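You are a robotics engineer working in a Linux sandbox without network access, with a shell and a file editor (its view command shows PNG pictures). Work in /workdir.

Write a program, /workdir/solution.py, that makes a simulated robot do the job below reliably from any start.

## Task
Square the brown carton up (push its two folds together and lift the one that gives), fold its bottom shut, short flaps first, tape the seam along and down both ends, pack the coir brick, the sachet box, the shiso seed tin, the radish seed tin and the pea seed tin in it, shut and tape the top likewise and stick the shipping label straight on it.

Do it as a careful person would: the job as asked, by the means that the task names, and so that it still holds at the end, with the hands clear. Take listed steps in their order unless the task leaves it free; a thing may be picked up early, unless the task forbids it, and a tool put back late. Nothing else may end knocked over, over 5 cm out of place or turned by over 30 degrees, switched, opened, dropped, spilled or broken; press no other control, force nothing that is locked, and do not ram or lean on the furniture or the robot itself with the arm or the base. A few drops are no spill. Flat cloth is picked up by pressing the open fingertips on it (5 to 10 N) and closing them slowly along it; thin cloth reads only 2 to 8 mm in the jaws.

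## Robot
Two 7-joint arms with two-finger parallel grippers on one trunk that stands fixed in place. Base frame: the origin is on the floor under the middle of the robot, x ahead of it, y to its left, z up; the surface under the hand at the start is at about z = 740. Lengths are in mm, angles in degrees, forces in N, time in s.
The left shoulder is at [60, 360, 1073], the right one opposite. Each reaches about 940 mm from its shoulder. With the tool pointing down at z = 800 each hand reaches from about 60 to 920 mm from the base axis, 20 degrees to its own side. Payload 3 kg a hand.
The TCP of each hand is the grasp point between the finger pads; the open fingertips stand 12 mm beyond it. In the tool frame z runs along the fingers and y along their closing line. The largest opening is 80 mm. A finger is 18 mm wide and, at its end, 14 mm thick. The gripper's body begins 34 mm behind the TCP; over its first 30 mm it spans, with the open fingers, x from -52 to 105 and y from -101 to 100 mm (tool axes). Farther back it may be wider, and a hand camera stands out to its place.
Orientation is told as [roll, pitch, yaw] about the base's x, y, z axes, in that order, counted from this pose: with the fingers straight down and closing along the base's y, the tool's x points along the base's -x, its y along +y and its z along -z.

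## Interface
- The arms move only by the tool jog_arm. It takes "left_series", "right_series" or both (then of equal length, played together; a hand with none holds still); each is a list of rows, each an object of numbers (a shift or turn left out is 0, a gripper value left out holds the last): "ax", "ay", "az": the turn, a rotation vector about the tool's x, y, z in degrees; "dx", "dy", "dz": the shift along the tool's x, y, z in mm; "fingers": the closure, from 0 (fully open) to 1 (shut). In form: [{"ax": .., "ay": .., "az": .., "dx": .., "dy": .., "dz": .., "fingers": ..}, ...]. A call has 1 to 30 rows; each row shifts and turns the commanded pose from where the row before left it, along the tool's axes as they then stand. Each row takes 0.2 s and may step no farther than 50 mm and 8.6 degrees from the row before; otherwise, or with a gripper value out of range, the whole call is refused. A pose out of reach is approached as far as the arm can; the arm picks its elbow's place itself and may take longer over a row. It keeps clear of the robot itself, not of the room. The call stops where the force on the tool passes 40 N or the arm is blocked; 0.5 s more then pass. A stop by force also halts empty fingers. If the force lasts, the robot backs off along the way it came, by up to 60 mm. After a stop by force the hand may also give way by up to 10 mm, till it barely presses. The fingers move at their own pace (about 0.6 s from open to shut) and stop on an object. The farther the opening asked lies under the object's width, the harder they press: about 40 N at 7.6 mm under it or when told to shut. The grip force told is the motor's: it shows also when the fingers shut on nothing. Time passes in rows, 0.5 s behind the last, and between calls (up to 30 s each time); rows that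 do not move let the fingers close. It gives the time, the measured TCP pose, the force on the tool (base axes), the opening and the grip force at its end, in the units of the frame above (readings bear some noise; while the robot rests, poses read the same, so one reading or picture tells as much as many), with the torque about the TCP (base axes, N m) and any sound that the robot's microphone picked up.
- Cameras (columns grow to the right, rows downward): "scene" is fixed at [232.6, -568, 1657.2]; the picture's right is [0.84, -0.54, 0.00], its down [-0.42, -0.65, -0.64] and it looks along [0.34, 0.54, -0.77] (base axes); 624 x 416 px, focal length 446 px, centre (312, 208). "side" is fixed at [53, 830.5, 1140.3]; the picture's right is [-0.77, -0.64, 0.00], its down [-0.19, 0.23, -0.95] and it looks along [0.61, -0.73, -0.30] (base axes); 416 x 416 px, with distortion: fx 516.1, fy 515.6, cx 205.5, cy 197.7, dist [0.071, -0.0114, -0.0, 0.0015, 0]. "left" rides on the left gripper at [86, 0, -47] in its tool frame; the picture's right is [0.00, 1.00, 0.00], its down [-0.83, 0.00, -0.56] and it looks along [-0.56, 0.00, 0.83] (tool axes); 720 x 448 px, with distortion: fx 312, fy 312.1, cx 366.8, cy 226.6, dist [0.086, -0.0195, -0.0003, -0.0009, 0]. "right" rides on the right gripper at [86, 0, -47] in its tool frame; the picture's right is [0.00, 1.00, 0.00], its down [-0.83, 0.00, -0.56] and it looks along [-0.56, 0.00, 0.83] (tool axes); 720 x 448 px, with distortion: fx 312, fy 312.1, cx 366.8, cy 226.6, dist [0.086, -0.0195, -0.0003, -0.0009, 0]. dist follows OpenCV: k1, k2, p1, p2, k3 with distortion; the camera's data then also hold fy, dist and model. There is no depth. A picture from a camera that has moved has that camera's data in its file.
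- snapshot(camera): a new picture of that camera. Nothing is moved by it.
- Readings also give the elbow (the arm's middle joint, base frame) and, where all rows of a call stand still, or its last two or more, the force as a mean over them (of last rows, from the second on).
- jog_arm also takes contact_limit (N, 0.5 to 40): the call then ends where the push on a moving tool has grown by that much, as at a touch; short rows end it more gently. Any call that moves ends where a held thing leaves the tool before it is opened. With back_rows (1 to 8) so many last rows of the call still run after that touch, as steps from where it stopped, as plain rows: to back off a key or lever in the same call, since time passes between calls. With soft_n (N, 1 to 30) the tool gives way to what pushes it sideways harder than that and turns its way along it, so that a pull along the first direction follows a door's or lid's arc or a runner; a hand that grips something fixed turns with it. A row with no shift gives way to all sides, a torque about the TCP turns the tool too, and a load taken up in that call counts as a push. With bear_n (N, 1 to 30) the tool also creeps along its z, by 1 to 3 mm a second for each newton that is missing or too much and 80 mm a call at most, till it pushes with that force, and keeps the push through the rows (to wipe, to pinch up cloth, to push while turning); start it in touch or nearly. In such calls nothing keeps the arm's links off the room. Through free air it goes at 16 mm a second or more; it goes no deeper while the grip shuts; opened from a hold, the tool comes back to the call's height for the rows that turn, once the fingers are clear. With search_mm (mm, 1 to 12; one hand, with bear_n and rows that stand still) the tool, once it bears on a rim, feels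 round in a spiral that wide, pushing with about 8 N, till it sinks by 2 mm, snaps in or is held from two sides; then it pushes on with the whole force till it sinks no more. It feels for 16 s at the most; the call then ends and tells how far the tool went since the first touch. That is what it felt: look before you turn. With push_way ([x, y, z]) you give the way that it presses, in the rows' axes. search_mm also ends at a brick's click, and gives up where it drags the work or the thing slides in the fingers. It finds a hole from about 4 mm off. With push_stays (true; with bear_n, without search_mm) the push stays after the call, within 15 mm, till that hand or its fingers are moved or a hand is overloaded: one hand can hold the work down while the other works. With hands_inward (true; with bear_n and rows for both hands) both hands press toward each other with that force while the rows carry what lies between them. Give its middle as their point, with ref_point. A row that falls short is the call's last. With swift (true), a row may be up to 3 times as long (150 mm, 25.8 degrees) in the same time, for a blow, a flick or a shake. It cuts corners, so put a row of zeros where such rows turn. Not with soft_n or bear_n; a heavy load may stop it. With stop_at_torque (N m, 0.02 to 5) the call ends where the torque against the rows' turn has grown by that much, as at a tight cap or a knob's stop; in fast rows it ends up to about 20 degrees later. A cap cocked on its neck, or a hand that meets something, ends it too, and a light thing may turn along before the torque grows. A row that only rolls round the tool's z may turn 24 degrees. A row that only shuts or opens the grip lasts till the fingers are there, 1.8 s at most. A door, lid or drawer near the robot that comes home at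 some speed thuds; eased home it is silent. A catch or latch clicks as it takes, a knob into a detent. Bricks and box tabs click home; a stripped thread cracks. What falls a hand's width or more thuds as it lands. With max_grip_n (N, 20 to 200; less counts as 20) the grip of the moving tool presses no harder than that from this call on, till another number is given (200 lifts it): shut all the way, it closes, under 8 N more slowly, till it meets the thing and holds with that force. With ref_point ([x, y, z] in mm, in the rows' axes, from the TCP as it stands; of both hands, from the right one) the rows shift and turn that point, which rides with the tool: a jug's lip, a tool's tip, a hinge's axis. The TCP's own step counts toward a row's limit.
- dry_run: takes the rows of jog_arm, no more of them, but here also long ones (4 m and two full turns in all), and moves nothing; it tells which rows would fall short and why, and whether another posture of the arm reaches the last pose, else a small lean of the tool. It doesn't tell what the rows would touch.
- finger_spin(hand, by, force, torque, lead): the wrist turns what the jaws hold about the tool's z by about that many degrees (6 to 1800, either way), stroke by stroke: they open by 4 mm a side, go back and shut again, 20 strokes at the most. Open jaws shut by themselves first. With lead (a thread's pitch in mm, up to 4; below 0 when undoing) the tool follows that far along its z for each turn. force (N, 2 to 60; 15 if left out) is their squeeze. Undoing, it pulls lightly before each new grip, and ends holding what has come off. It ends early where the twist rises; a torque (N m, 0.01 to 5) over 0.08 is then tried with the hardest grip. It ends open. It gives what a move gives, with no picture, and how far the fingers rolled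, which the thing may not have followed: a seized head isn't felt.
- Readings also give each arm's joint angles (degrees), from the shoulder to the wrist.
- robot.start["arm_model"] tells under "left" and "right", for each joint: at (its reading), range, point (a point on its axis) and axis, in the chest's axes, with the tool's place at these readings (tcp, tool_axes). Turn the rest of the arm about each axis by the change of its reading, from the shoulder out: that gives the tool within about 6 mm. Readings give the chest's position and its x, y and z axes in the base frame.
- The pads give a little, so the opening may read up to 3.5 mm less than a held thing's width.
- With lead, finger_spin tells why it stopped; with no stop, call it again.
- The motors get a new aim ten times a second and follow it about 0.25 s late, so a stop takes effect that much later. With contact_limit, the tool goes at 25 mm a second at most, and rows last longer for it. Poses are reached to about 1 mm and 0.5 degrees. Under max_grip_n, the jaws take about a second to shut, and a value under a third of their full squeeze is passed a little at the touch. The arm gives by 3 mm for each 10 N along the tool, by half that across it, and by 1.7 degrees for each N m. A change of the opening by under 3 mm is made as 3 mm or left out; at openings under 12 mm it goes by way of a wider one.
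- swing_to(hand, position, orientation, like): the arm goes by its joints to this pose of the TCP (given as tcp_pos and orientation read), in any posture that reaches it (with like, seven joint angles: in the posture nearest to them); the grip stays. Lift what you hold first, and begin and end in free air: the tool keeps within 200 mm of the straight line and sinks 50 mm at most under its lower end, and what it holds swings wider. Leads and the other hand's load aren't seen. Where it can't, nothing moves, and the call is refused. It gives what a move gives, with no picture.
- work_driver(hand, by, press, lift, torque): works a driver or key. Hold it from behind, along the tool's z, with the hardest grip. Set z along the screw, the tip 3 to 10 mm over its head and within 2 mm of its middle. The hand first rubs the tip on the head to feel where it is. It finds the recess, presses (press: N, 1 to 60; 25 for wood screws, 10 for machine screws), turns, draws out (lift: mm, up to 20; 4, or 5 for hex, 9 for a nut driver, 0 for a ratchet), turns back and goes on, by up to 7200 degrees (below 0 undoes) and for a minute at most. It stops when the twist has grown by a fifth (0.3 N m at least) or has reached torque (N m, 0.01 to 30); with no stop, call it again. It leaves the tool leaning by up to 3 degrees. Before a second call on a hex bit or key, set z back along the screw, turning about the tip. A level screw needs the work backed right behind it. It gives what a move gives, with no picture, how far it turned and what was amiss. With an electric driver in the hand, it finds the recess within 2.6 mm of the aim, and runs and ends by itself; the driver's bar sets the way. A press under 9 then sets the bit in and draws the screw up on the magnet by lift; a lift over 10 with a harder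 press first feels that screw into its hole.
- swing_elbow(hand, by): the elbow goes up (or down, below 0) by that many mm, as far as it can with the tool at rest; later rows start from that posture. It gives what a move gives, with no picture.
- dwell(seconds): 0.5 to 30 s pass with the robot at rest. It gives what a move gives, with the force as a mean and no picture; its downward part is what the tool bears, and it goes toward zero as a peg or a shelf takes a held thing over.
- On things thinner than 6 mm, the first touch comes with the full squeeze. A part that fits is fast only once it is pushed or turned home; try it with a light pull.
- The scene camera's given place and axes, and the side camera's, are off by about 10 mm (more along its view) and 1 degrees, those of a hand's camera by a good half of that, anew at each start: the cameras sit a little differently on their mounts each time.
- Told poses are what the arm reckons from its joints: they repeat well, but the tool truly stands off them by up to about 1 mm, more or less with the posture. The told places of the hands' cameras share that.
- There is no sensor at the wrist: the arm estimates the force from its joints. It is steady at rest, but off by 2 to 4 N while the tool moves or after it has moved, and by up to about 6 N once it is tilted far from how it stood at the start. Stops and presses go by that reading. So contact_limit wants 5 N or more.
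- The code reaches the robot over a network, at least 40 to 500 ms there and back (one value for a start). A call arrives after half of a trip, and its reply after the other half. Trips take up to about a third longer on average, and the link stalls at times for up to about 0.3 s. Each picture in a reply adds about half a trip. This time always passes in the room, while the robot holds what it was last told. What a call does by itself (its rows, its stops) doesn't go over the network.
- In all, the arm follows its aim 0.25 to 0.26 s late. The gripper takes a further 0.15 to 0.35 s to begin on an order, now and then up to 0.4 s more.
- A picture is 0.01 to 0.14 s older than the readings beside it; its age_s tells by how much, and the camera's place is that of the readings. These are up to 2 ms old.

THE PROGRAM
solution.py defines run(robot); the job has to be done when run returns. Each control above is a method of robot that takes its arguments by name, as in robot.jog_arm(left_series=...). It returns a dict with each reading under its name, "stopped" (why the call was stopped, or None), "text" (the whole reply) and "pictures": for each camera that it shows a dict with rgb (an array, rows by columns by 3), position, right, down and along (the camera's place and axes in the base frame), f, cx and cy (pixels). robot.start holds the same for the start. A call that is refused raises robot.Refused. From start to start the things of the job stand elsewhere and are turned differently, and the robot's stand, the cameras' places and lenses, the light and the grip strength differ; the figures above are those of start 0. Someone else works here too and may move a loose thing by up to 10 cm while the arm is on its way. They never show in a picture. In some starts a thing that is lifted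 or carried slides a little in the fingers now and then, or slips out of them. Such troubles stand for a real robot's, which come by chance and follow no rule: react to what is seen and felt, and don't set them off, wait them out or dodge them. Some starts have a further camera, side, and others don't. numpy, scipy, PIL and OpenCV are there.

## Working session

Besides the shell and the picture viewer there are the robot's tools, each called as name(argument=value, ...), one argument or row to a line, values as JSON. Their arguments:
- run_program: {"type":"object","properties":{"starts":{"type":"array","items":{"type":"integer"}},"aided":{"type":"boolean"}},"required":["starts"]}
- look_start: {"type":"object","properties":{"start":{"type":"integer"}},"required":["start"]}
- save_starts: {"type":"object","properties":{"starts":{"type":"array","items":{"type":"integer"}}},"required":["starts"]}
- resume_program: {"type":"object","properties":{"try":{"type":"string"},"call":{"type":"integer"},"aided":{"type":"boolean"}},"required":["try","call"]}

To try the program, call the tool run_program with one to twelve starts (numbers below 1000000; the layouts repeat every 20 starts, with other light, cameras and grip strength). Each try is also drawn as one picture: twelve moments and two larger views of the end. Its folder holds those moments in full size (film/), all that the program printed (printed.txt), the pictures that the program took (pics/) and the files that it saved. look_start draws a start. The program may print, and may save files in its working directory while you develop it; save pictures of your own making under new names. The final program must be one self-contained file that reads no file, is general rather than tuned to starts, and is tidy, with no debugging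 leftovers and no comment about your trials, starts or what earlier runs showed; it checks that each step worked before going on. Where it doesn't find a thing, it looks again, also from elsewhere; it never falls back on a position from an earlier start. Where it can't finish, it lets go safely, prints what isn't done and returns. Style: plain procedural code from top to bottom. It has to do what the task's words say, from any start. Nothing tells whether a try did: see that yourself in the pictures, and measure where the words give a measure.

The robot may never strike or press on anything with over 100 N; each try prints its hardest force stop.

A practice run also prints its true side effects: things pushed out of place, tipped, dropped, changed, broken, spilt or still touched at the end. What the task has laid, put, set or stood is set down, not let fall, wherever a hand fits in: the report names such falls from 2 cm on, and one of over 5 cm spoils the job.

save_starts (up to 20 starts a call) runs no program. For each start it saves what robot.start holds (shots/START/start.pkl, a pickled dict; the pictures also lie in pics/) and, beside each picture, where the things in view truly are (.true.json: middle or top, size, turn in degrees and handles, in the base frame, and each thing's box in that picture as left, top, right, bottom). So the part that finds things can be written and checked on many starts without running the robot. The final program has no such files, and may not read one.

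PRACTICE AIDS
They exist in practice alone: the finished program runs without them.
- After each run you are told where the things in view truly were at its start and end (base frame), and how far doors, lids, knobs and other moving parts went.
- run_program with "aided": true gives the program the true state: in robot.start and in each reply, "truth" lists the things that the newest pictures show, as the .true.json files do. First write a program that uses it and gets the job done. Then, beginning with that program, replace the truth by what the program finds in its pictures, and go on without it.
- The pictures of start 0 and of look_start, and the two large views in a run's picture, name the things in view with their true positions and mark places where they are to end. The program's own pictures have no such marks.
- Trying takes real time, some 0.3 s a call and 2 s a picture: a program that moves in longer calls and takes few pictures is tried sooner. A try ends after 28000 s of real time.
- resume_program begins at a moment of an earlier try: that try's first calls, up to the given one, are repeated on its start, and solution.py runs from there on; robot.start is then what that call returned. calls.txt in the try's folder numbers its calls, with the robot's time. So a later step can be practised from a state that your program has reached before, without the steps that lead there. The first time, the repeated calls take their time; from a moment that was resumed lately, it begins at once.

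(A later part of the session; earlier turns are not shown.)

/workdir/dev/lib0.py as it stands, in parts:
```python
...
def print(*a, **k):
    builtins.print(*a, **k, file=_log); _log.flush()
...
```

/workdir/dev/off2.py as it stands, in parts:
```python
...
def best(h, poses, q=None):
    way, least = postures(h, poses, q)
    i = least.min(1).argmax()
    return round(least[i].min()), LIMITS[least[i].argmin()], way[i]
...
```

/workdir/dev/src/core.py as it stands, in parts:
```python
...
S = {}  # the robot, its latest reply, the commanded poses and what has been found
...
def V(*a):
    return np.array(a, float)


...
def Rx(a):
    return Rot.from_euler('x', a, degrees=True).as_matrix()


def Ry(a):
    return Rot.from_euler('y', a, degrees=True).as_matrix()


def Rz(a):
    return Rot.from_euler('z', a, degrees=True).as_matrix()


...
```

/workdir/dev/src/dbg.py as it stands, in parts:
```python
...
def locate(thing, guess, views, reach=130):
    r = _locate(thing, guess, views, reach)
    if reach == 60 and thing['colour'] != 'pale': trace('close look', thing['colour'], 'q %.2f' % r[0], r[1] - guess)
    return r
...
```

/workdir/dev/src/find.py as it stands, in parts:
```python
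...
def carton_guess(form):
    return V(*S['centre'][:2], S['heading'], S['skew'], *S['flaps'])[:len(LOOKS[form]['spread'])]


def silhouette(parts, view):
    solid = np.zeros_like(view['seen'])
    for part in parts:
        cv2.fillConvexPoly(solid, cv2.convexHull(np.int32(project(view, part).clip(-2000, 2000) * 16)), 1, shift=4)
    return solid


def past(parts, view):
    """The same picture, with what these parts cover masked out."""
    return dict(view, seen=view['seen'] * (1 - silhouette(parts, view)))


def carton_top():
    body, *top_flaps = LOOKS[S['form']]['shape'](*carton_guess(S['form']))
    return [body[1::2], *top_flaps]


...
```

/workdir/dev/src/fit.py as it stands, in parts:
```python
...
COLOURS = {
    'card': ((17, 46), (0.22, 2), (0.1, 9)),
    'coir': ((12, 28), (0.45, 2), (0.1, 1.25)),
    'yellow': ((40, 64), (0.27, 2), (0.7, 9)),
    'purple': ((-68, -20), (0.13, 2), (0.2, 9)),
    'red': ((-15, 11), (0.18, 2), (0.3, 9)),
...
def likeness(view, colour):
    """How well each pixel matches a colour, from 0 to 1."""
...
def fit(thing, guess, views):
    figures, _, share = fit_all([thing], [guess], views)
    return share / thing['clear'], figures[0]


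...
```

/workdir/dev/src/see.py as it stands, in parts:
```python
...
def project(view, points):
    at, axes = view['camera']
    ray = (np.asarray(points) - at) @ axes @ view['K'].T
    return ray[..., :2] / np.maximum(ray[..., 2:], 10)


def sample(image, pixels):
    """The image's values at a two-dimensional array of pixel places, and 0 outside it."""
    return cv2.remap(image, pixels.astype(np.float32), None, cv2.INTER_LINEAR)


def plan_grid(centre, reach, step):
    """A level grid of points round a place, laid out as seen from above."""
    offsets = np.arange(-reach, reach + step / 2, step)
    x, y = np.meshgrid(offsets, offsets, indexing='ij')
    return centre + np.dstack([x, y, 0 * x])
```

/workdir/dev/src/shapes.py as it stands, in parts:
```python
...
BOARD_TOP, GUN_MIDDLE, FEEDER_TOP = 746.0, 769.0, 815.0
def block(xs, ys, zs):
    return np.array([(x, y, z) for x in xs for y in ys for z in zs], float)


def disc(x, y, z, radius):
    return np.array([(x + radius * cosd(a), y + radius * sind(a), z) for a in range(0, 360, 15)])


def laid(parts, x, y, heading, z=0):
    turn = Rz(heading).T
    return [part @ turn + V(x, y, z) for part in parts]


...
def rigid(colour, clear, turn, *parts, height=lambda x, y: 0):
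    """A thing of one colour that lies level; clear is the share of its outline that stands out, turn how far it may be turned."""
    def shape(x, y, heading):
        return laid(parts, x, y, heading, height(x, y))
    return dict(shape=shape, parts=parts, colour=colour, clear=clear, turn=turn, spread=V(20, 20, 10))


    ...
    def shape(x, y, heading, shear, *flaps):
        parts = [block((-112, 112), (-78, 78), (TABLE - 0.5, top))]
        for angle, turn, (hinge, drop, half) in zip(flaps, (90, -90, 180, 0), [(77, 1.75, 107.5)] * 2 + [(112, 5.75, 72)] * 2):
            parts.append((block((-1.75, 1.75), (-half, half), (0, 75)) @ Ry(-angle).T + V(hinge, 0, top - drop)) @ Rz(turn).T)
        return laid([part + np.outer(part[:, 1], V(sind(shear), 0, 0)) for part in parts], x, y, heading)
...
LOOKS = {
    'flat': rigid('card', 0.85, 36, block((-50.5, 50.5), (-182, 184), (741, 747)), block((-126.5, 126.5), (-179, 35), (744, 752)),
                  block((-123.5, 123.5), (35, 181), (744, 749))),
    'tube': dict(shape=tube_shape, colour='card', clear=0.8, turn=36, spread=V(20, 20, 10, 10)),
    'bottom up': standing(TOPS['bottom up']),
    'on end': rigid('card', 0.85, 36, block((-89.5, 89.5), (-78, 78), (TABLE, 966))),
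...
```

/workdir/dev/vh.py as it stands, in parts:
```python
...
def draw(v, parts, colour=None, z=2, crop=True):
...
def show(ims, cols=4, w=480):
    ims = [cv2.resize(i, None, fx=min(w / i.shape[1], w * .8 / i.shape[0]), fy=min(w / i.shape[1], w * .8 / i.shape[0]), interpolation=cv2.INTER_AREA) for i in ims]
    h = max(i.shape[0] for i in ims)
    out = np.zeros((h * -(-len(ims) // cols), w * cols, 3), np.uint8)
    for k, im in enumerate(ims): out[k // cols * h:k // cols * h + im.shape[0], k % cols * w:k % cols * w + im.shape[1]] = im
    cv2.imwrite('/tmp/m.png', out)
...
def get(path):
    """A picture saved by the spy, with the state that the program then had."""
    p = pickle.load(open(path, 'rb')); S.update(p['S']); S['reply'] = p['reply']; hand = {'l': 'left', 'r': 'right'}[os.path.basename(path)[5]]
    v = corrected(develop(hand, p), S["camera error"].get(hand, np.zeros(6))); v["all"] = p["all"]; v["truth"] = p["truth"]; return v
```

View /tmp/m.png

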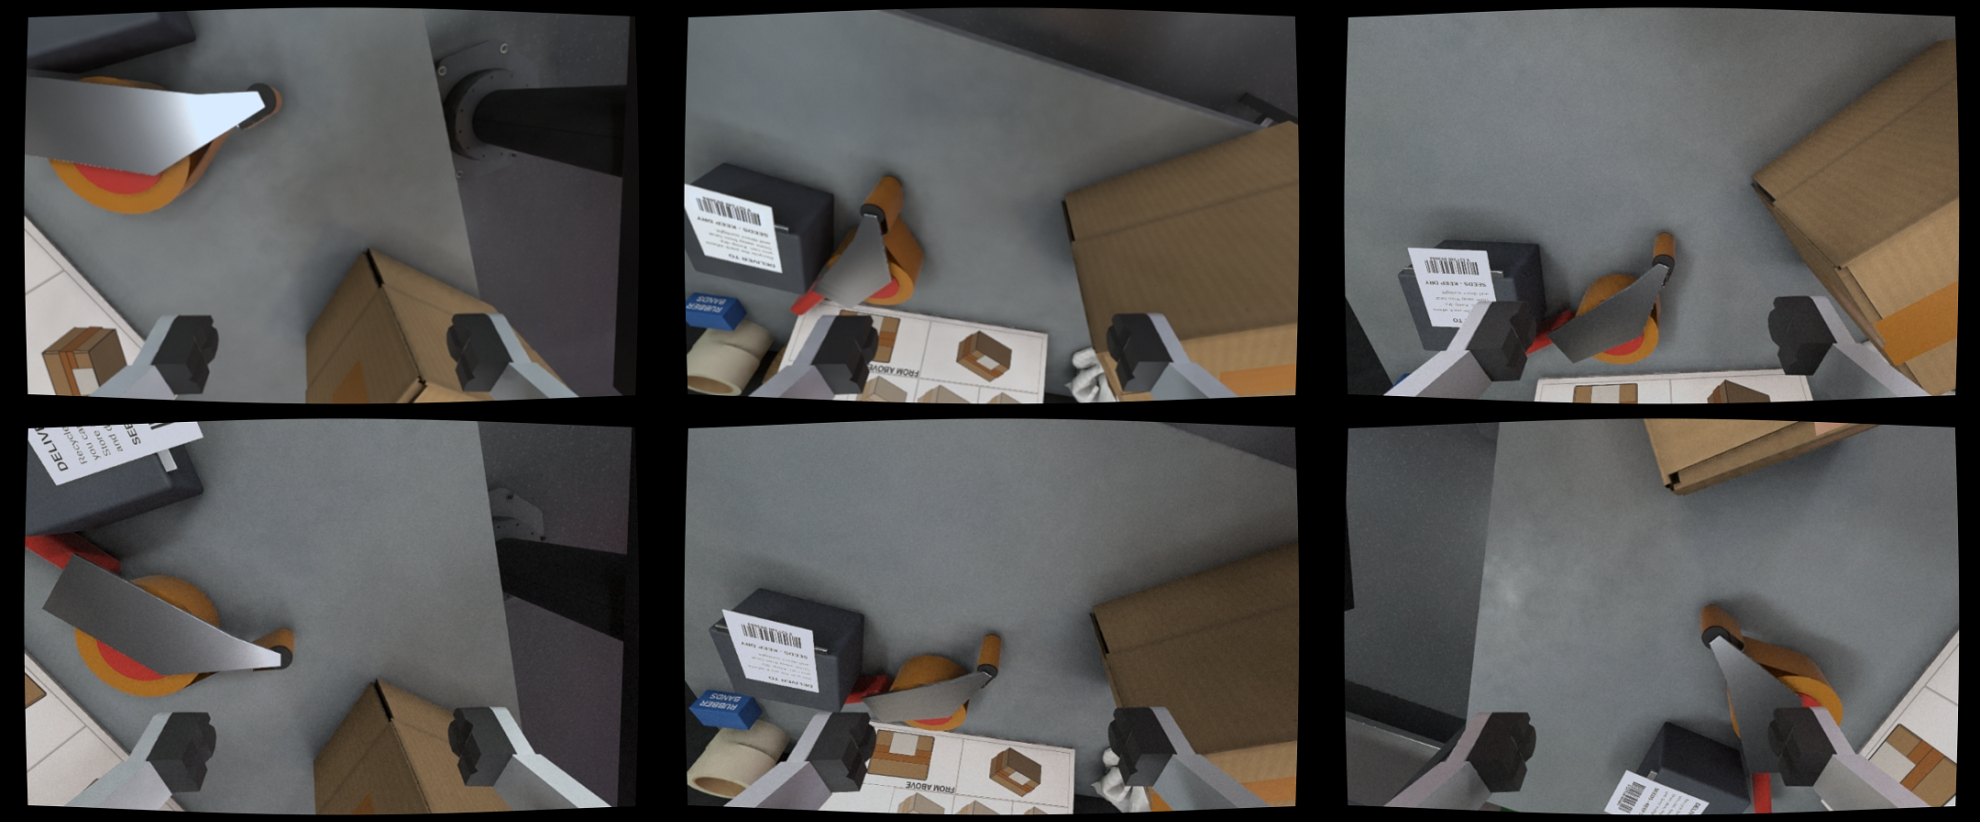

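```bash
cd /workdir/dev; nproc; cat > /tmp/g2.py <<'E'
exec(open('/workdir/dev/vh.py').read())
from multiprocessing import Pool
R='/workdir/runs/'
sets=[sorted(glob.glob(R+p)) for p in ('126_start411/p032[2468]r_look_round*','126_start411/p034[3579]r_look_round*','126_start411/p040[468]r_look_round*','122_start411/p03[45][02468]r_look_round*','122_start411/p036[2468]r_look_round*','122_start406/p03[67][13579]r_look_round*','122_start406/p03[89][13579]r_look_round*')]
sets+=[sorted(glob.glob(R+'122_start408/p02[2-4]?r_look_round*'))[:4], sorted(glob.glob(R+'122_start408/p0[34]??r_look_round*'))[:4]]
HANDLE=block((-152.5,-22.5),(-28,-7),(-14.5,14))
def rest(roll,z,pitch,clear,*parts):
    return rigid('red',clear,180,*[p@(Ry(pitch)@Rx(roll)).T+V(0,0,z) for p in parts])
hub=disc(36.4,9.6,-23,35.5)
looks={0:dict(LOOKS['tape gun'],turn=180),90:rest(90,786,-7,.95,HANDLE),180:LOOKS['upturned gun'],181:rest(180,767,-3,.8,HANDLE,hub[hub[:,1]>22]),270:rest(270,789,-21.3,.95,HANDLE),
 271:rest(270,789,-21.3,.95,HANDLE,disc(36.4,9.6,25,38))}
def one(fs):
    views=[get(f) for f in fs][:4]; t=views[-1]['all']['red tape gun']
    guess,feeder=V(*S['at']['label'][:2],0)+V(40,170,0),laid([block((-20,92),(-60,60),(FEEDER_TOP,))],*S['at']['label'])
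    views=[past(carton_top()+feeder,v) for v in views]
    out='%s true %s %s %s\n'%(fs[0][14:],t['centre'],t['yaw'],t['tilt'])
    for k,l in looks.items():
        t0=time.time(); q,f=locate(l,guess,views,250); out+='   %d q %.2f %s %.1fs\n'%(k,q,f,time.time()-t0)
    return out
with Pool(8) as p:
    for o in p.map(one,[s for s in sets if s]): print(o,end='')
E
python3 /tmp/g2.py
```

```text
2
126_start411/p0322r_look_round.pkl true [735.0, -276.0, 789.0] 130.0 90
   0 q 0.21 [ 729.7 -271.7  120.4] 19.2s
   90 q 0.43 [ 753.  -262.5  121.8] 13.6s
   180 q 0.31 [ 823.7 -434.3  -64.8] 15.7s
   181 q 0.26 [ 817.1 -419.5  -64.7] 16.3s
   270 q 0.73 [ 733.1 -275.   130.8] 13.7s
   271 q 0.76 [ 733.8 -274.7  130.4] 17.4s
126_start411/p0343r_look_round.pkl true [708.0, -171.0, 789.0] 121.0 90
   0 q 0.22 [ 703.5 -168.   112.4] 19.5s
   90 q 0.47 [ 726.2 -159.8  113.1] 13.6s
   180 q 0.29 [ 748.6 -132.9  104.6] 15.7s
   181 q 0.40 [ 750.7 -149.1  106.8] 16.0s
   270 q 0.84 [ 705.3 -171.2  122.1] 13.5s
   271 q 0.88 [ 706.  -170.7  121.6] 17.6s
126_start411/p0404r_look_round.pkl true [576.0, -264.0, 789.0] 14.0 90
   0 q 0.06 [ 498.4 -310.8   50.2] 15.1s
   90 q 0.28 [ 574.6 -256.8   15.6] 10.6s
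   180 q 0.12 [ 507.6 -308.6   93. ] 12.1s
   181 q 0.11 [ 507.1 -307.9   92.2] 12.4s
   270 q 0.49 [ 574.8 -263.2   14.6] 10.7s
   271 q 0.07 [ 437.7 -337.5 -140.8] 14.4s
122_start411/p0346r_look_round.pkl true [756.0, -384.0, 767.0] 121.0 176
   0 q 0.14 [ 847.  -528.8  -57.1] 18.6s
   90 q 0.30 [ 743.3 -391.1  122.9] 13.4s
   180 q 0.43 [ 757.7 -382.   118.8] 15.3s
   181 q 0.54 [ 758.1 -382.   118.8] 16.0s
   270 q 0.18 [ 786.1 -556.2  -82.3] 13.3s
   271 q 0.10 [ 804.7 -453.6  134.9] 17.8s
122_start411/p0362r_look_round.pkl true [756.0, -384.0, 767.0] 121.0 176
   0 q 0.15 [ 847.2 -528.7  -57.2] 18.5s
   90 q 0.28 [ 743.2 -390.8  123.2] 13.3s
   180 q 0.45 [ 758.6 -383.   120.4] 15.3s
   181 q 0.58 [ 758.2 -382.6  119.4] 15.9s
   270 q 0.19 [ 786.9 -556.   -82.1] 13.4s
   271 q 0.11 [ 795.8 -453.4  126.9] 18.4s
122_start406/p0369r_look_round.pkl true [747.0, -311.0, 768.0] 149.0 178
   0 q 0.20 [ 745.3 -312.7  120.1] 18.4s
   90 q 0.11 [ 737.1 -246.2  151.2] 13.4s
   180 q 0.33 [ 752.3 -306.3  158.5] 15.4s
   181 q 0.31 [ 753.4 -303.1 -197. ] 15.8s
   270 q 0.22 [ 697.2 -236.6  155.6] 13.3s
   271 q 0.13 [ 791.2 -265.5  149.6] 18.3s
122_start406/p0385r_look_round.pkl true [747.0, -311.0, 768.0] 149.0 178
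   0 q 0.19 [ 745.6 -312.5  120.3] 18.8s
   90 q 0.15 [ 730.3 -246.3  130.8] 13.2s
   180 q 0.33 [ 753.5 -304.2  161.6] 15.4s
   181 q 0.31 [ 753.3 -303.2  162.5] 15.8s
   270 q 0.24 [ 698.9 -241.2  135.4] 13.4s
   271 q 0.14 [ 791.5 -265.9  149.2] 17.8s
122_start408/p0234r_look_round.pkl true [584.0, -357.0, 769.0] 0.0 0
   0 q 0.99 [ 582.9 -357.5   -0.5] 19.0s
   90 q 0.36 [ 582.4 -376.7   -2.9] 13.5s
   180 q 0.39 [ 638.7 -380.5  129.9] 15.5s
   181 q 0.34 [ 638.1 -380.1  129.4] 16.1s
   270 q 0.33 [ 409.7 -367.8  178.1] 13.6s
   271 q 0.21 [ 581.8 -367.     4. ] 17.9s
122_start408/p0410r_look_round.pkl true [577.0, -378.0, 769.0] 22.0 0
   0 q 0.97 [ 576.2 -378.8   21.7] 18.1s
   90 q 0.48 [ 423.5 -458.5 -160.1] 4.4s
   180 q 0.57 [ 606.7 -405.2   22.2] 3.4s
   181 q 0.57 [ 590.  -411.2   22.8] 3.4s
   270 q 0.35 [ 580.6 -393.    24. ] 2.9s
   271 q 0.22 [ 639.9 -388.3  100. ] 3.9s
```

```bash
cd /workdir/dev; cat > /tmp/g2.py <<'E'
exec(open('/workdir/dev/vh.py').read())
from multiprocessing import Pool
R='/workdir/runs/'
sets=[sorted(glob.glob(R+p)) for p in ('126_start411/p032[2468]r_look_round*','126_start411/p034[3579]r_look_round*','126_start411/p040[468]r_look_round*','122_start411/p03[45][02468]r_look_round*','122_start406/p03[67][13579]r_look_round*')]
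sets+=[sorted(glob.glob(R+'122_start408/p02[2-4]?r_look_round*'))[:4], sorted(glob.glob(R+'122_start408/p0[34]??r_look_round*'))[:4]]
COLOURS['gun']=((-15,40),(0.55,2),(0.1,9))
def drum(x,y,r,step): return np.vstack([disc(x,y,z,r)[::step] for z in (-23,25)])
PARTS=[block((-152.5,-22.5),(-28,-7),(-14.5,14)),drum(36.4,9.6,53,1),drum(141,-50,12.5,3),np.array([(x,y,z) for x,y in ((76,44),(150,-42),(148,-43)) for z in (-23,25)],float)]
def rest(roll,z,pitch,clear):
    return rigid('gun',clear,180,*[p@(Ry(pitch)@Rx(roll)).T+V(0,0,z) for p in PARTS])
looks={0:rest(0,769,0,1),90:rest(90,786,-7,1),180:rest(180,767.5,-2.5,1),270:rest(270,789,-21.3,1)}
def one(fs):
    views=[get(f) for f in fs][:4]; t=views[-1]['all']['red tape gun']
    guess,feeder=V(*S['at']['label'][:2],0)+V(40,170,0),laid([block((-20,92),(-60,60),(FEEDER_TOP,))],*S['at']['label'])
    views=[past(LOOKS[S['form']]['shape'](*carton_guess(S['form']))+feeder,v) for v in views]
    out='%s true %s %s %s\n'%(fs[0][14:],t['centre'],t['yaw'],t['tilt']); best=(-1,)
    for k,l in looks.items():
        t0=time.time(); q,f=locate(l,guess,views,250); out+='   %d q %.2f %s %.1fs\n'%(k,q,f,time.time()-t0)
        if q>best[0]: best=(q,l,f)
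    return out,[draw(v,best[1]['shape'](*best[2]),'gun') for v in views[:3]]
ims=[]
with Pool(2) as p:
    for o,i in p.map(one,[s for s in sets if s]): print(o,end=''); ims+=i
show(ims,6,330)
E
python3 /tmp/g2.py
```

```text
126_start411/p0322r_look_round.pkl true [735.0, -276.0, 789.0] 130.0 90
   0 q 0.20 [ 745.3 -261.6  112. ] 6.5s
   90 q 0.14 [ 809.  -162.4 -123.7] 6.4s
   180 q 0.15 [ 732.4 -190.4  -88. ] 6.3s
   270 q 0.64 [ 733.9 -274.6  130.3] 6.2s
126_start411/p0343r_look_round.pkl true [708.0, -171.0, 789.0] 121.0 90
   0 q 0.11 [ 657.8 -137.6  -34.6] 6.4s
   90 q 0.21 [ 660.3 -114.   -51. ] 6.4s
   180 q 0.25 [ 715.9 -159.5  121.7] 6.3s
   270 q 0.41 [ 705.6 -170.7  121.8] 6.3s
126_start411/p0404r_look_round.pkl true [576.0, -264.0, 789.0] 14.0 90
   0 q 0.07 [ 472.  -399.8   83.8] 5.0s
   90 q 0.08 [ 544.  -110.4  -67.5] 5.0s
   180 q 0.10 [ 581.4 -124.5 -126.8] 5.0s
   270 q 0.46 [ 574.5 -264.2   14.3] 5.1s
122_start411/p0346r_look_round.pkl true [756.0, -384.0, 767.0] 121.0 176
   0 q 0.24 [ 709.  -332.9  -35.3] 6.4s
   90 q 0.13 [ 771.8 -435.2   92.4] 6.1s
   180 q 0.16 [ 709.4 -358.1   32.5] 6.1s
   270 q 0.06 [ 688.1 -344.    16.7] 6.2s
122_start406/p0369r_look_round.pkl true [747.0, -311.0, 768.0] 149.0 178
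   0 q 0.11 [ 884.  -246.1  198.4] 6.3s
   90 q 0.09 [ 774.3 -378.5  105.4] 6.3s
   180 q 0.14 [ 824.7 -345.9  116.4] 6.0s
   270 q 0.13 [ 711.4 -228.2   23.2] 5.9s
122_start408/p0234r_look_round.pkl true [584.0, -357.0, 769.0] 0.0 0
   0 q 0.60 [ 583.1 -357.6   -0.4] 6.4s
   90 q 0.14 [ 546.6 -366.3    8.7] 6.1s
   180 q 0.16 [ 641.2 -460.8   69.5] 5.8s
   270 q 0.13 [ 625.7 -374.5  163.1] 6.0s
122_start408/p0410r_look_round.pkl true [577.0, -378.0, 769.0] 22.0 0
   0 q 0.51 [ 576.8 -378.9   21.5] 6.0s
   90 q 0.13 [ 651.2 -450.1  101.1] 5.8s
   180 q 0.19 [ 665.7 -449.5   91.4] 6.0s
   270 q 0.13 [ 626.8 -367.2  177.9] 5.8s
```

View /tmp/m.png

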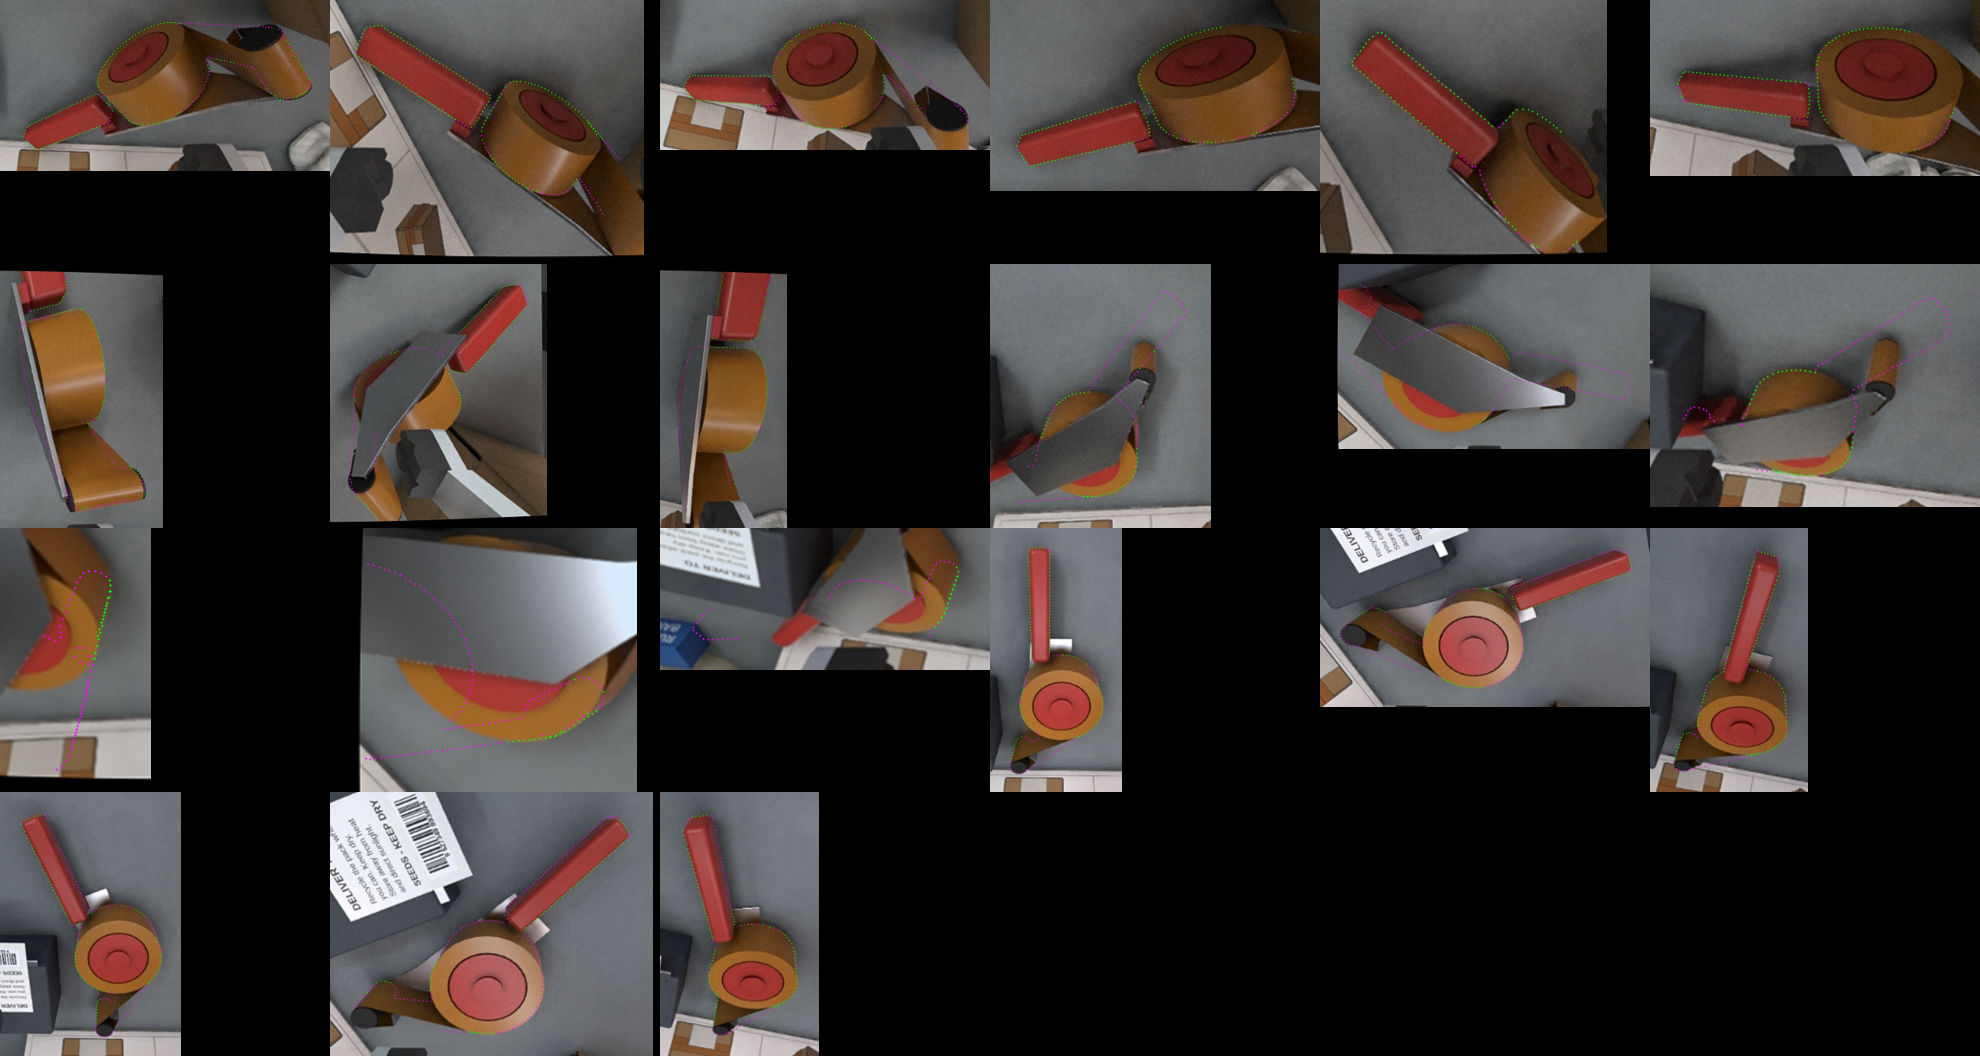

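```bash
cd /workdir/dev; cat > /tmp/g2.py <<'E'
exec(open('/workdir/dev/vh.py').read())
from multiprocessing import Pool
R='/workdir/runs/'
sets=[sorted(glob.glob(R+p)) for p in ('126_start411/p032[2468]r_look_round*','126_start411/p034[3579]r_look_round*','126_start411/p04[01][0468]r_look_round*','122_start411/p03[45][02468]r_look_round*','122_start406/p03[67][13579]r_look_round*')]
sets+=[sorted(glob.glob(R+'122_start408/p02[2-4]?r_look_round*'))[:4], sorted(glob.glob(R+'122_start408/p0[34]??r_look_round*'))[:4]]
COLOURS['gun']=((-15,40),(float(sys.argv[1]),2),(0.1,9))
def drum(x,y,r): return np.vstack([disc(x,y,z,r) for z in (-23,25)])
PARTS=[block((-189,-59),(-37.6,-16.6),(-14.5,14)),drum(0,0,53),drum(104.6,-59.6,12.5)[::3]]
def rest(roll,z,pitch,clear):
    return rigid('gun',clear,180,*[p@(Ry(pitch)@Rx(roll)).T+V(0,0,z) for p in PARTS])
looks={0:rest(0,769,0,1),90:rest(90,800,-7,1),180:rest(180,769,-2.5,1),270:rest(270,793,-21.3,1)}
def one(fs):
    views=[get(f) for f in fs][:4]; t=views[-1]['all']['red tape gun']
    guess,feeder=V(*S['at']['label'][:2],0)+V(40,170,0),laid([block((-20,92),(-60,60),(FEEDER_TOP,))],*S['at']['label'])
    views=[past(LOOKS[S['form']]['shape'](*carton_guess(S['form']))+feeder,v) for v in views]
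    out='%s true %s %s %s\n'%(fs[0][14:],t['centre'],t['yaw'],t['tilt']); best=(-1,)
    t0=time.time(); q,at=locate(rigid('gun',.7,0,drum(0,0,53)+V(0,0,780)),guess,views,250); out+='   roll %.2f %s %.1f\n'%(q,at,time.time()-t0)
    for k,l in looks.items():
        t0=time.time()
        def red(f): return sum(np.vdot(silhouette(l['shape'](*f)[:1],v)*v['seen'],likeness(v,'red')) for v in views)
        f=max((V(*at[:2],h) for h in range(-180,180,6)),key=red)
        q,f=fit(l,fit(l,f,views)[1],views); 
        c=V(*f[:2],0)-Rz(f[2])@Ry({0:0,90:-7,180:-2.5,270:-21.3}[k])@Rx(k)@V(36.4,9.6,0)
        out+='   %d q %.2f %s %.1fs\n'%(k,q,V(*c[:2],f[2]),time.time()-t0)
        if q>best[0]: best=(q,l,f)
    return out,[draw(v,best[1]['shape'](*best[2]),'gun') for v in views[:3]]
ims=[]
with Pool(2) as p:
    for o,i in p.map(one,[s for s in sets if s]): print(o,end=''); ims+=i
show(ims,6,330)
E
python3 /tmp/g2.py 0.4
```

```text
126_start411/p0322r_look_round.pkl true [735.0, -276.0, 789.0] 130.0 90
   roll 0.29 [ 719.3 -237.7    5.6] 0.4
   0 q 0.22 [ 745.1 -259.2  111.6] 0.2s
   90 q 0.22 [ 733.5 -274.7  132. ] 0.1s
   180 q 0.17 [ 739.9 -263.6  130.6] 0.1s
   270 q 0.58 [ 733.5 -274.1  130.4] 0.1s
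126_start411/p0343r_look_round.pkl true [708.0, -171.0, 789.0] 121.0 90
   roll 0.32 [ 696.9 -130.8    2.7] 0.4
   0 q 0.33 [ 720.2 -158.6  102.5] 0.2s
   90 q 0.37 [ 702.2 -172.2  124.9] 0.1s
   180 q 0.33 [ 716.2 -160.1  121.8] 0.1s
   270 q 0.61 [ 706.  -170.9  121.8] 0.1s
126_start411/p0404r_look_round.pkl true [576.0, -264.0, 789.0] 14.0 90
   roll 0.20 [ 885.1 -359.9    1.8] 0.4
   0 q 0.07 [ 916.9 -340.1 -167.3] 0.1s
   90 q 0.10 [ 922.6 -350.8 -189.6] 0.1s
   180 q 0.12 [ 932.5 -372.3 -183.4] 0.1s
   270 q 0.11 [ 879.6 -336.6 -148.7] 0.1s
122_start411/p0346r_look_round.pkl true [756.0, -384.0, 767.0] 121.0 176
   roll 0.37 [ 735.5 -346.1    2.5] 0.3
   0 q 0.34 [ 750.  -383.1   84.1] 0.1s
   90 q 0.19 [ 734.9 -382.3  125.2] 0.1s
   180 q 0.45 [ 755.6 -381.9  121. ] 0.1s
   270 q 0.14 [ 736.1 -385.7  108.9] 0.1s
122_start406/p0369r_look_round.pkl true [747.0, -311.0, 768.0] 149.0 178
   roll 0.41 [ 708.2 -280.4    0.2] 0.4
   0 q 0.30 [ 754.9 -290.5  153.5] 0.1s
   90 q 0.15 [ 740.9 -245.1 -161.1] 0.1s
   180 q 0.27 [ 757.5 -283.5 -166.3] 0.1s
   270 q 0.11 [ 725.3 -295.4  133. ] 0.1s
122_start408/p0234r_look_round.pkl true [584.0, -357.0, 769.0] 0.0 0
   roll 0.56 [ 613.6 -348.3    2.7] 0.4
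   0 q 0.74 [ 582.8 -357.4   -0.4] 0.2s
   90 q 0.21 [ 581.5 -372.4    3. ] 0.1s
   180 q 0.30 [ 581.8 -350.1   18.6] 0.1s
   270 q 0.17 [ 580.3 -350.9   12.1] 0.1s
122_start408/p0410r_look_round.pkl true [577.0, -378.0, 769.0] 22.0 0
   roll 0.53 [ 602.7 -355.1    6.7] 0.4
   0 q 0.74 [ 576.1 -378.7   21.8] 0.2s
   90 q 0.14 [ 576.6 -382.7   32. ] 0.1s
   180 q 0.32 [ 573.4 -372.6   40.5] 0.1s
   270 q 0.21 [ 575.3 -380.8   29.1] 0.1s
```

View /tmp/m.png

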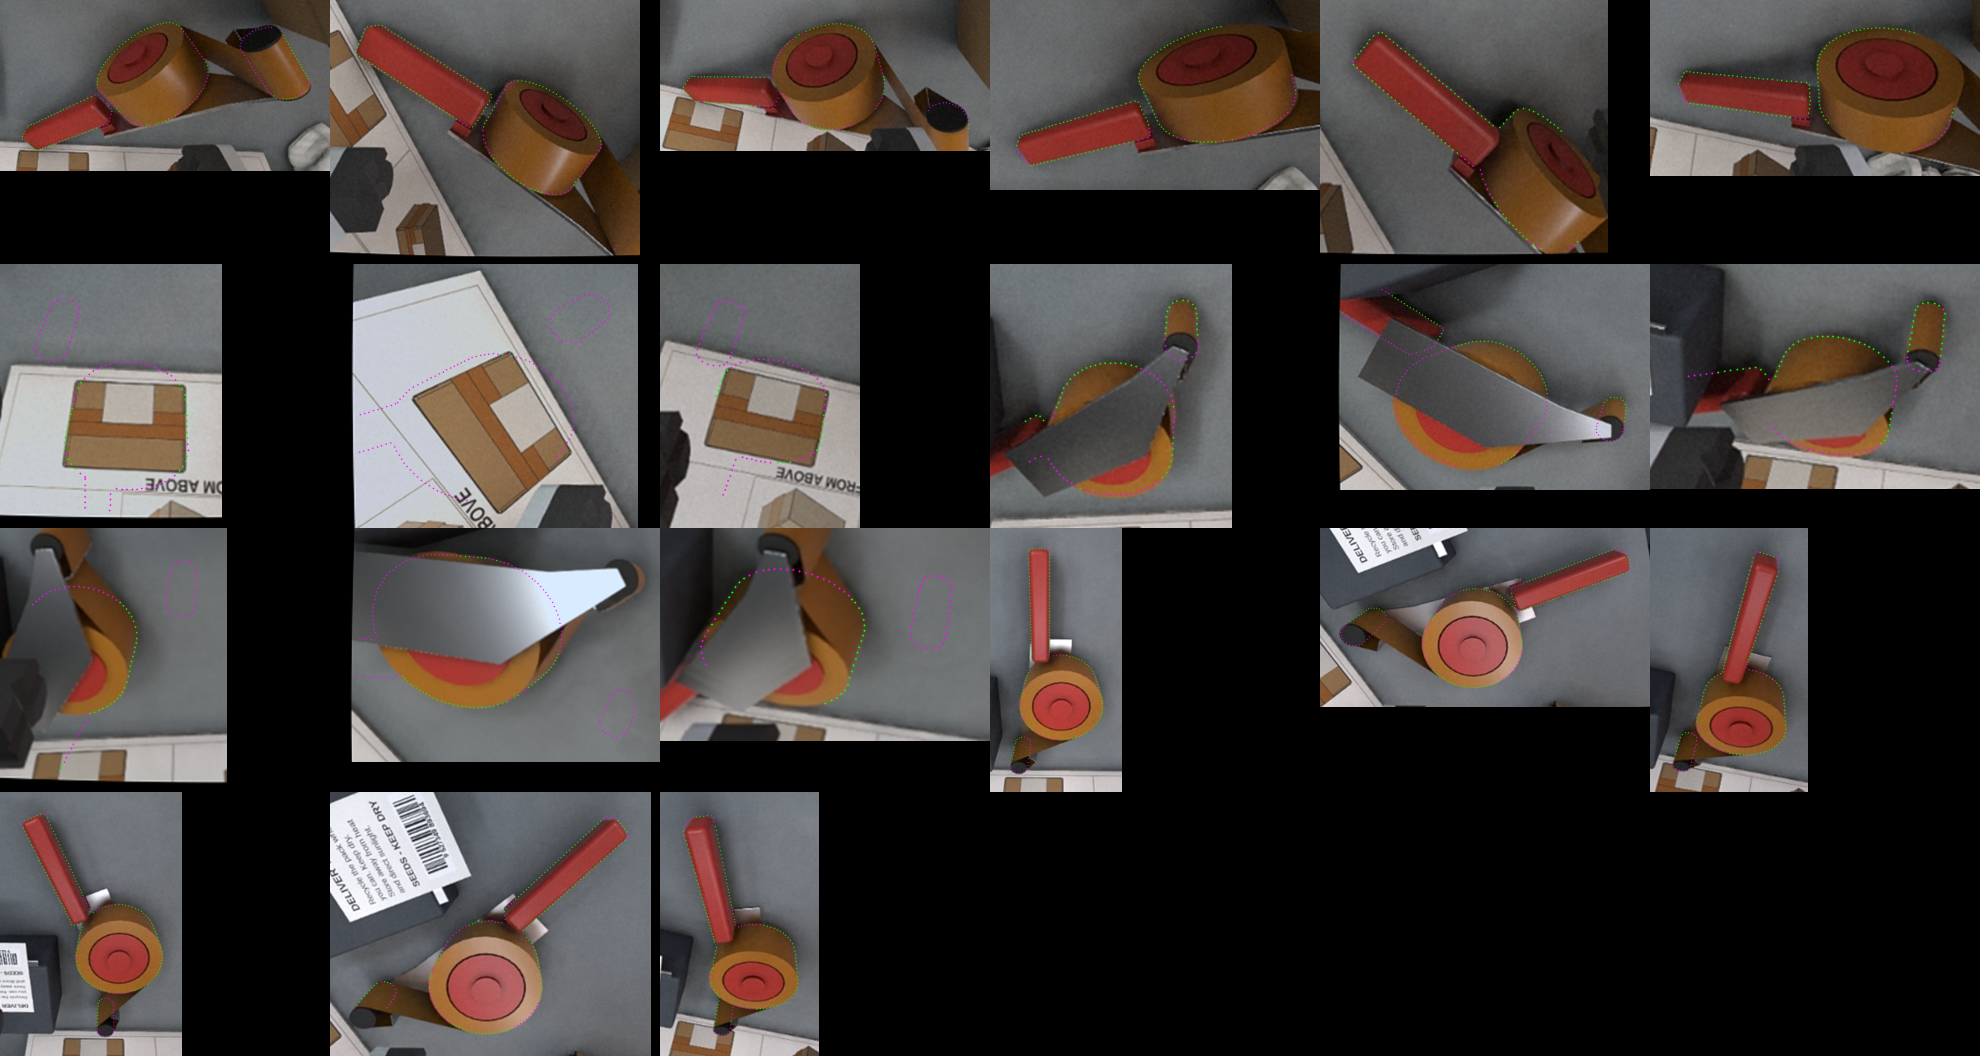

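```bash
cd /workdir/dev; cat > /tmp/g2.py <<'E'
exec(open('/workdir/dev/vh.py').read())
from multiprocessing import Pool
R='/workdir/runs/'
sets=[sorted(glob.glob(R+p)) for p in ('126_start411/p032[2468]r_look_round*','126_start411/p034[3579]r_look_round*','126_start411/p04[01][0468]r_look_round*','122_start411/p03[45][02468]r_look_round*','122_start406/p03[67][13579]r_look_round*')]
sets+=[sorted(glob.glob(R+'122_start408/p02[2-4]?r_look_round*'))[:4], sorted(glob.glob(R+'122_start408/p0[34]??r_look_round*'))[:4]]
COLOURS['gun']=((-15,40),(float(sys.argv[1]),2),(0.1,9))
def drum(x,y,r): return np.vstack([disc(x,y,z,r) for z in (-23,25)])
PARTS=[block((-152.5,-22.5),(-28,-7),(-14.5,14)),drum(36.4,9.6,53),drum(141,-50,12.5)[::3]]
MARKS=[block(range(-145,-30,22),(-17.5,),(0,)), disc(36.4,9.6,0,42)[::2], block((141,),(-50,),(-12,12))]
RESTS={0:(769,0),90:(786,-7),180:(767.5,-2.5),270:(789,-21.3)}
def resting(roll,parts):
    z,pitch=RESTS[roll]; return [p@(Ry(pitch)@Rx(roll)).T+V(0,0,z) for p in parts]
def place_gun(roll,guess,views):
    grid=plan_grid(guess,240,8).reshape(-1,1,3)
    heads=range(-180,180,8)
    scores=[sum(sample(likeness(v,c)*v['seen'],project(v,grid+pts)).mean(1)*w for pts,c,w in zip(laid(resting(roll,MARKS),0,0,h),('red','gun','gun'),(1,1,.5)) for v in views) for h in heads]
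    k,i=np.unravel_index(np.argmax(scores),np.shape(scores))
    return grid[i,0]+V(0,0,heads[k]),np.max(scores)
def one(fs):
    views=[get(f) for f in fs][:4]; t=views[-1]['all']['red tape gun']
    guess,feeder=V(*S['at']['label'][:2],0)+V(0,170,0),laid([block((-20,92),(-60,60),(FEEDER_TOP,))],*S['at']['label'])
    views=[past(LOOKS[S['form']]['shape'](*carton_guess(S['form']))+feeder,v) for v in views]
    out='%s true %s %s %s\n'%(fs[0][14:],t['centre'],t['yaw'],t['tilt']); best=(-1,)
    for k in RESTS:
        t0=time.time(); l=rigid('gun',1,180,*resting(k,PARTS))
        f0,sc=place_gun(k,guess,views)
        q,f=fit(l,fit(l,f0,views)[1],views); 
        out+='   %d q %.2f %s  from %s %.2f %.1fs\n'%(k,q,f,f0,sc,time.time()-t0)
        if q>best[0]: best=(q,l,f)
    return out,[draw(v,best[1]['shape'](*best[2]),'gun') for v in views[:3]]
ims=[]
with Pool(2) as p:
    for o,i in p.map(one,[s for s in sets if s]): print(o,end=''); ims+=i
show(ims,6,330)
E
python3 /tmp/g2.py 0.4
```

```text
126_start411/p0322r_look_round.pkl true [735.0, -276.0, 789.0] 130.0 90
   0 q 0.22 [ 745.1 -259.1  111.6]  from [ 740.4 -263.4  116. ] 8.59 0.9s
   90 q 0.20 [ 747.3 -263.8  124.1]  from [ 756.4 -271.4  124. ] 8.29 0.8s
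   180 q 0.17 [ 739.9 -263.7  130.6]  from [ 748.4 -263.4  132. ] 7.67 0.9s
   270 q 0.60 [ 733.6 -274.2  130.3]  from [ 732.4 -287.4  140. ] 8.75 0.9s
126_start411/p0343r_look_round.pkl true [708.0, -171.0, 789.0] 121.0 90
   0 q 0.33 [ 720.3 -158.7  102.4]  from [ 716.4 -167.4  108. ] 8.20 0.8s
   90 q 0.29 [ 726.2 -159.4  113. ]  from [ 724.4 -167.4  108. ] 7.27 0.7s
   180 q 0.32 [ 716.1 -160.1  121.8]  from [ 716.4 -167.4  124. ] 7.08 0.7s
   270 q 0.60 [ 706.  -171.1  121.7]  from [ 716.4 -175.4  116. ] 7.17 0.8s
126_start411/p0404r_look_round.pkl true [576.0, -264.0, 789.0] 14.0 90
   0 q 0.10 [ 558.1 -229.5   25.1]  from [ 548.4 -231.4   28. ] 4.89 0.8s
   90 q 0.09 [ 533.5 -266.7   18.2]  from [ 540.4 -271.4   20. ] 6.29 0.7s
   180 q 0.12 [ 572.5 -260.8   24.2]  from [ 572.4 -255.4   28. ] 4.92 0.7s
   270 q 0.47 [ 575.  -264.2   13.7]  from [ 580.4 -263.4   20. ] 7.01 0.7s
122_start411/p0346r_look_round.pkl true [756.0, -384.0, 767.0] 121.0 176
   0 q 0.39 [ 780.6 -336.7 -180.5]  from [ 772.4 -335.4 -180. ] 3.49 0.9s
   90 q 0.19 [ 738.  -387.7  126.1]  from [ 724.4 -391.4  124. ] 3.41 0.8s
   180 q 0.45 [ 755.6 -381.9  121. ]  from [ 748.4 -375.4  124. ] 4.26 0.7s
   270 q 0.10 [ 714.9 -295.5  158.4]  from [ 724.4 -303.4  156. ] 3.14 0.7s
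122_start406/p0369r_look_round.pkl true [747.0, -311.0, 768.0] 149.0 178
   0 q 0.27 [ 746.6 -257.6 -152.6]  from [ 752.5 -251.7 -156. ] 3.50 0.8s
   90 q 0.08 [ 643.3 -247.1   -5. ]  from [ 648.5 -243.7  -12. ] 4.05 0.7s
   180 q 0.37 [ 746.  -310.   148.4]  from [ 736.5 -299.7  148. ] 3.47 0.7s
   270 q 0.08 [ 663.3 -248.9  176.3]  from [ 664.5 -251.7  172. ] 4.05 0.7s
122_start408/p0234r_look_round.pkl true [584.0, -357.0, 769.0] 0.0 0
   0 q 0.73 [ 582.7 -357.3   -0.4]  from [ 581.1 -354.3    4. ] 9.12 0.8s
   90 q 0.21 [ 581.4 -372.4    3. ]  from [ 573.1 -378.3   -4. ] 8.68 0.7s
   180 q 0.25 [ 612.3 -392.1   -0.5]  from [ 589.1 -370.3   12. ] 6.84 0.7s
   270 q 0.23 [ 582.5 -367.9    3. ]  from [ 573.1 -370.3    4. ] 7.63 0.7s
122_start408/p0410r_look_round.pkl true [577.0, -378.0, 769.0] 22.0 0
   0 q 0.73 [ 576.  -378.7   21.8]  from [ 573.1 -378.3   20. ] 9.44 0.7s
   90 q 0.15 [ 572.4 -396.8   26.6]  from [ 557.1 -394.3   28. ] 8.61 0.7s
   180 q 0.32 [ 573.3 -372.7   40.6]  from [ 589.1 -386.3   36. ] 6.97 0.7s
   270 q 0.21 [ 574.8 -380.8   29.2]  from [ 573.1 -386.3   28. ] 7.67 0.7s
```

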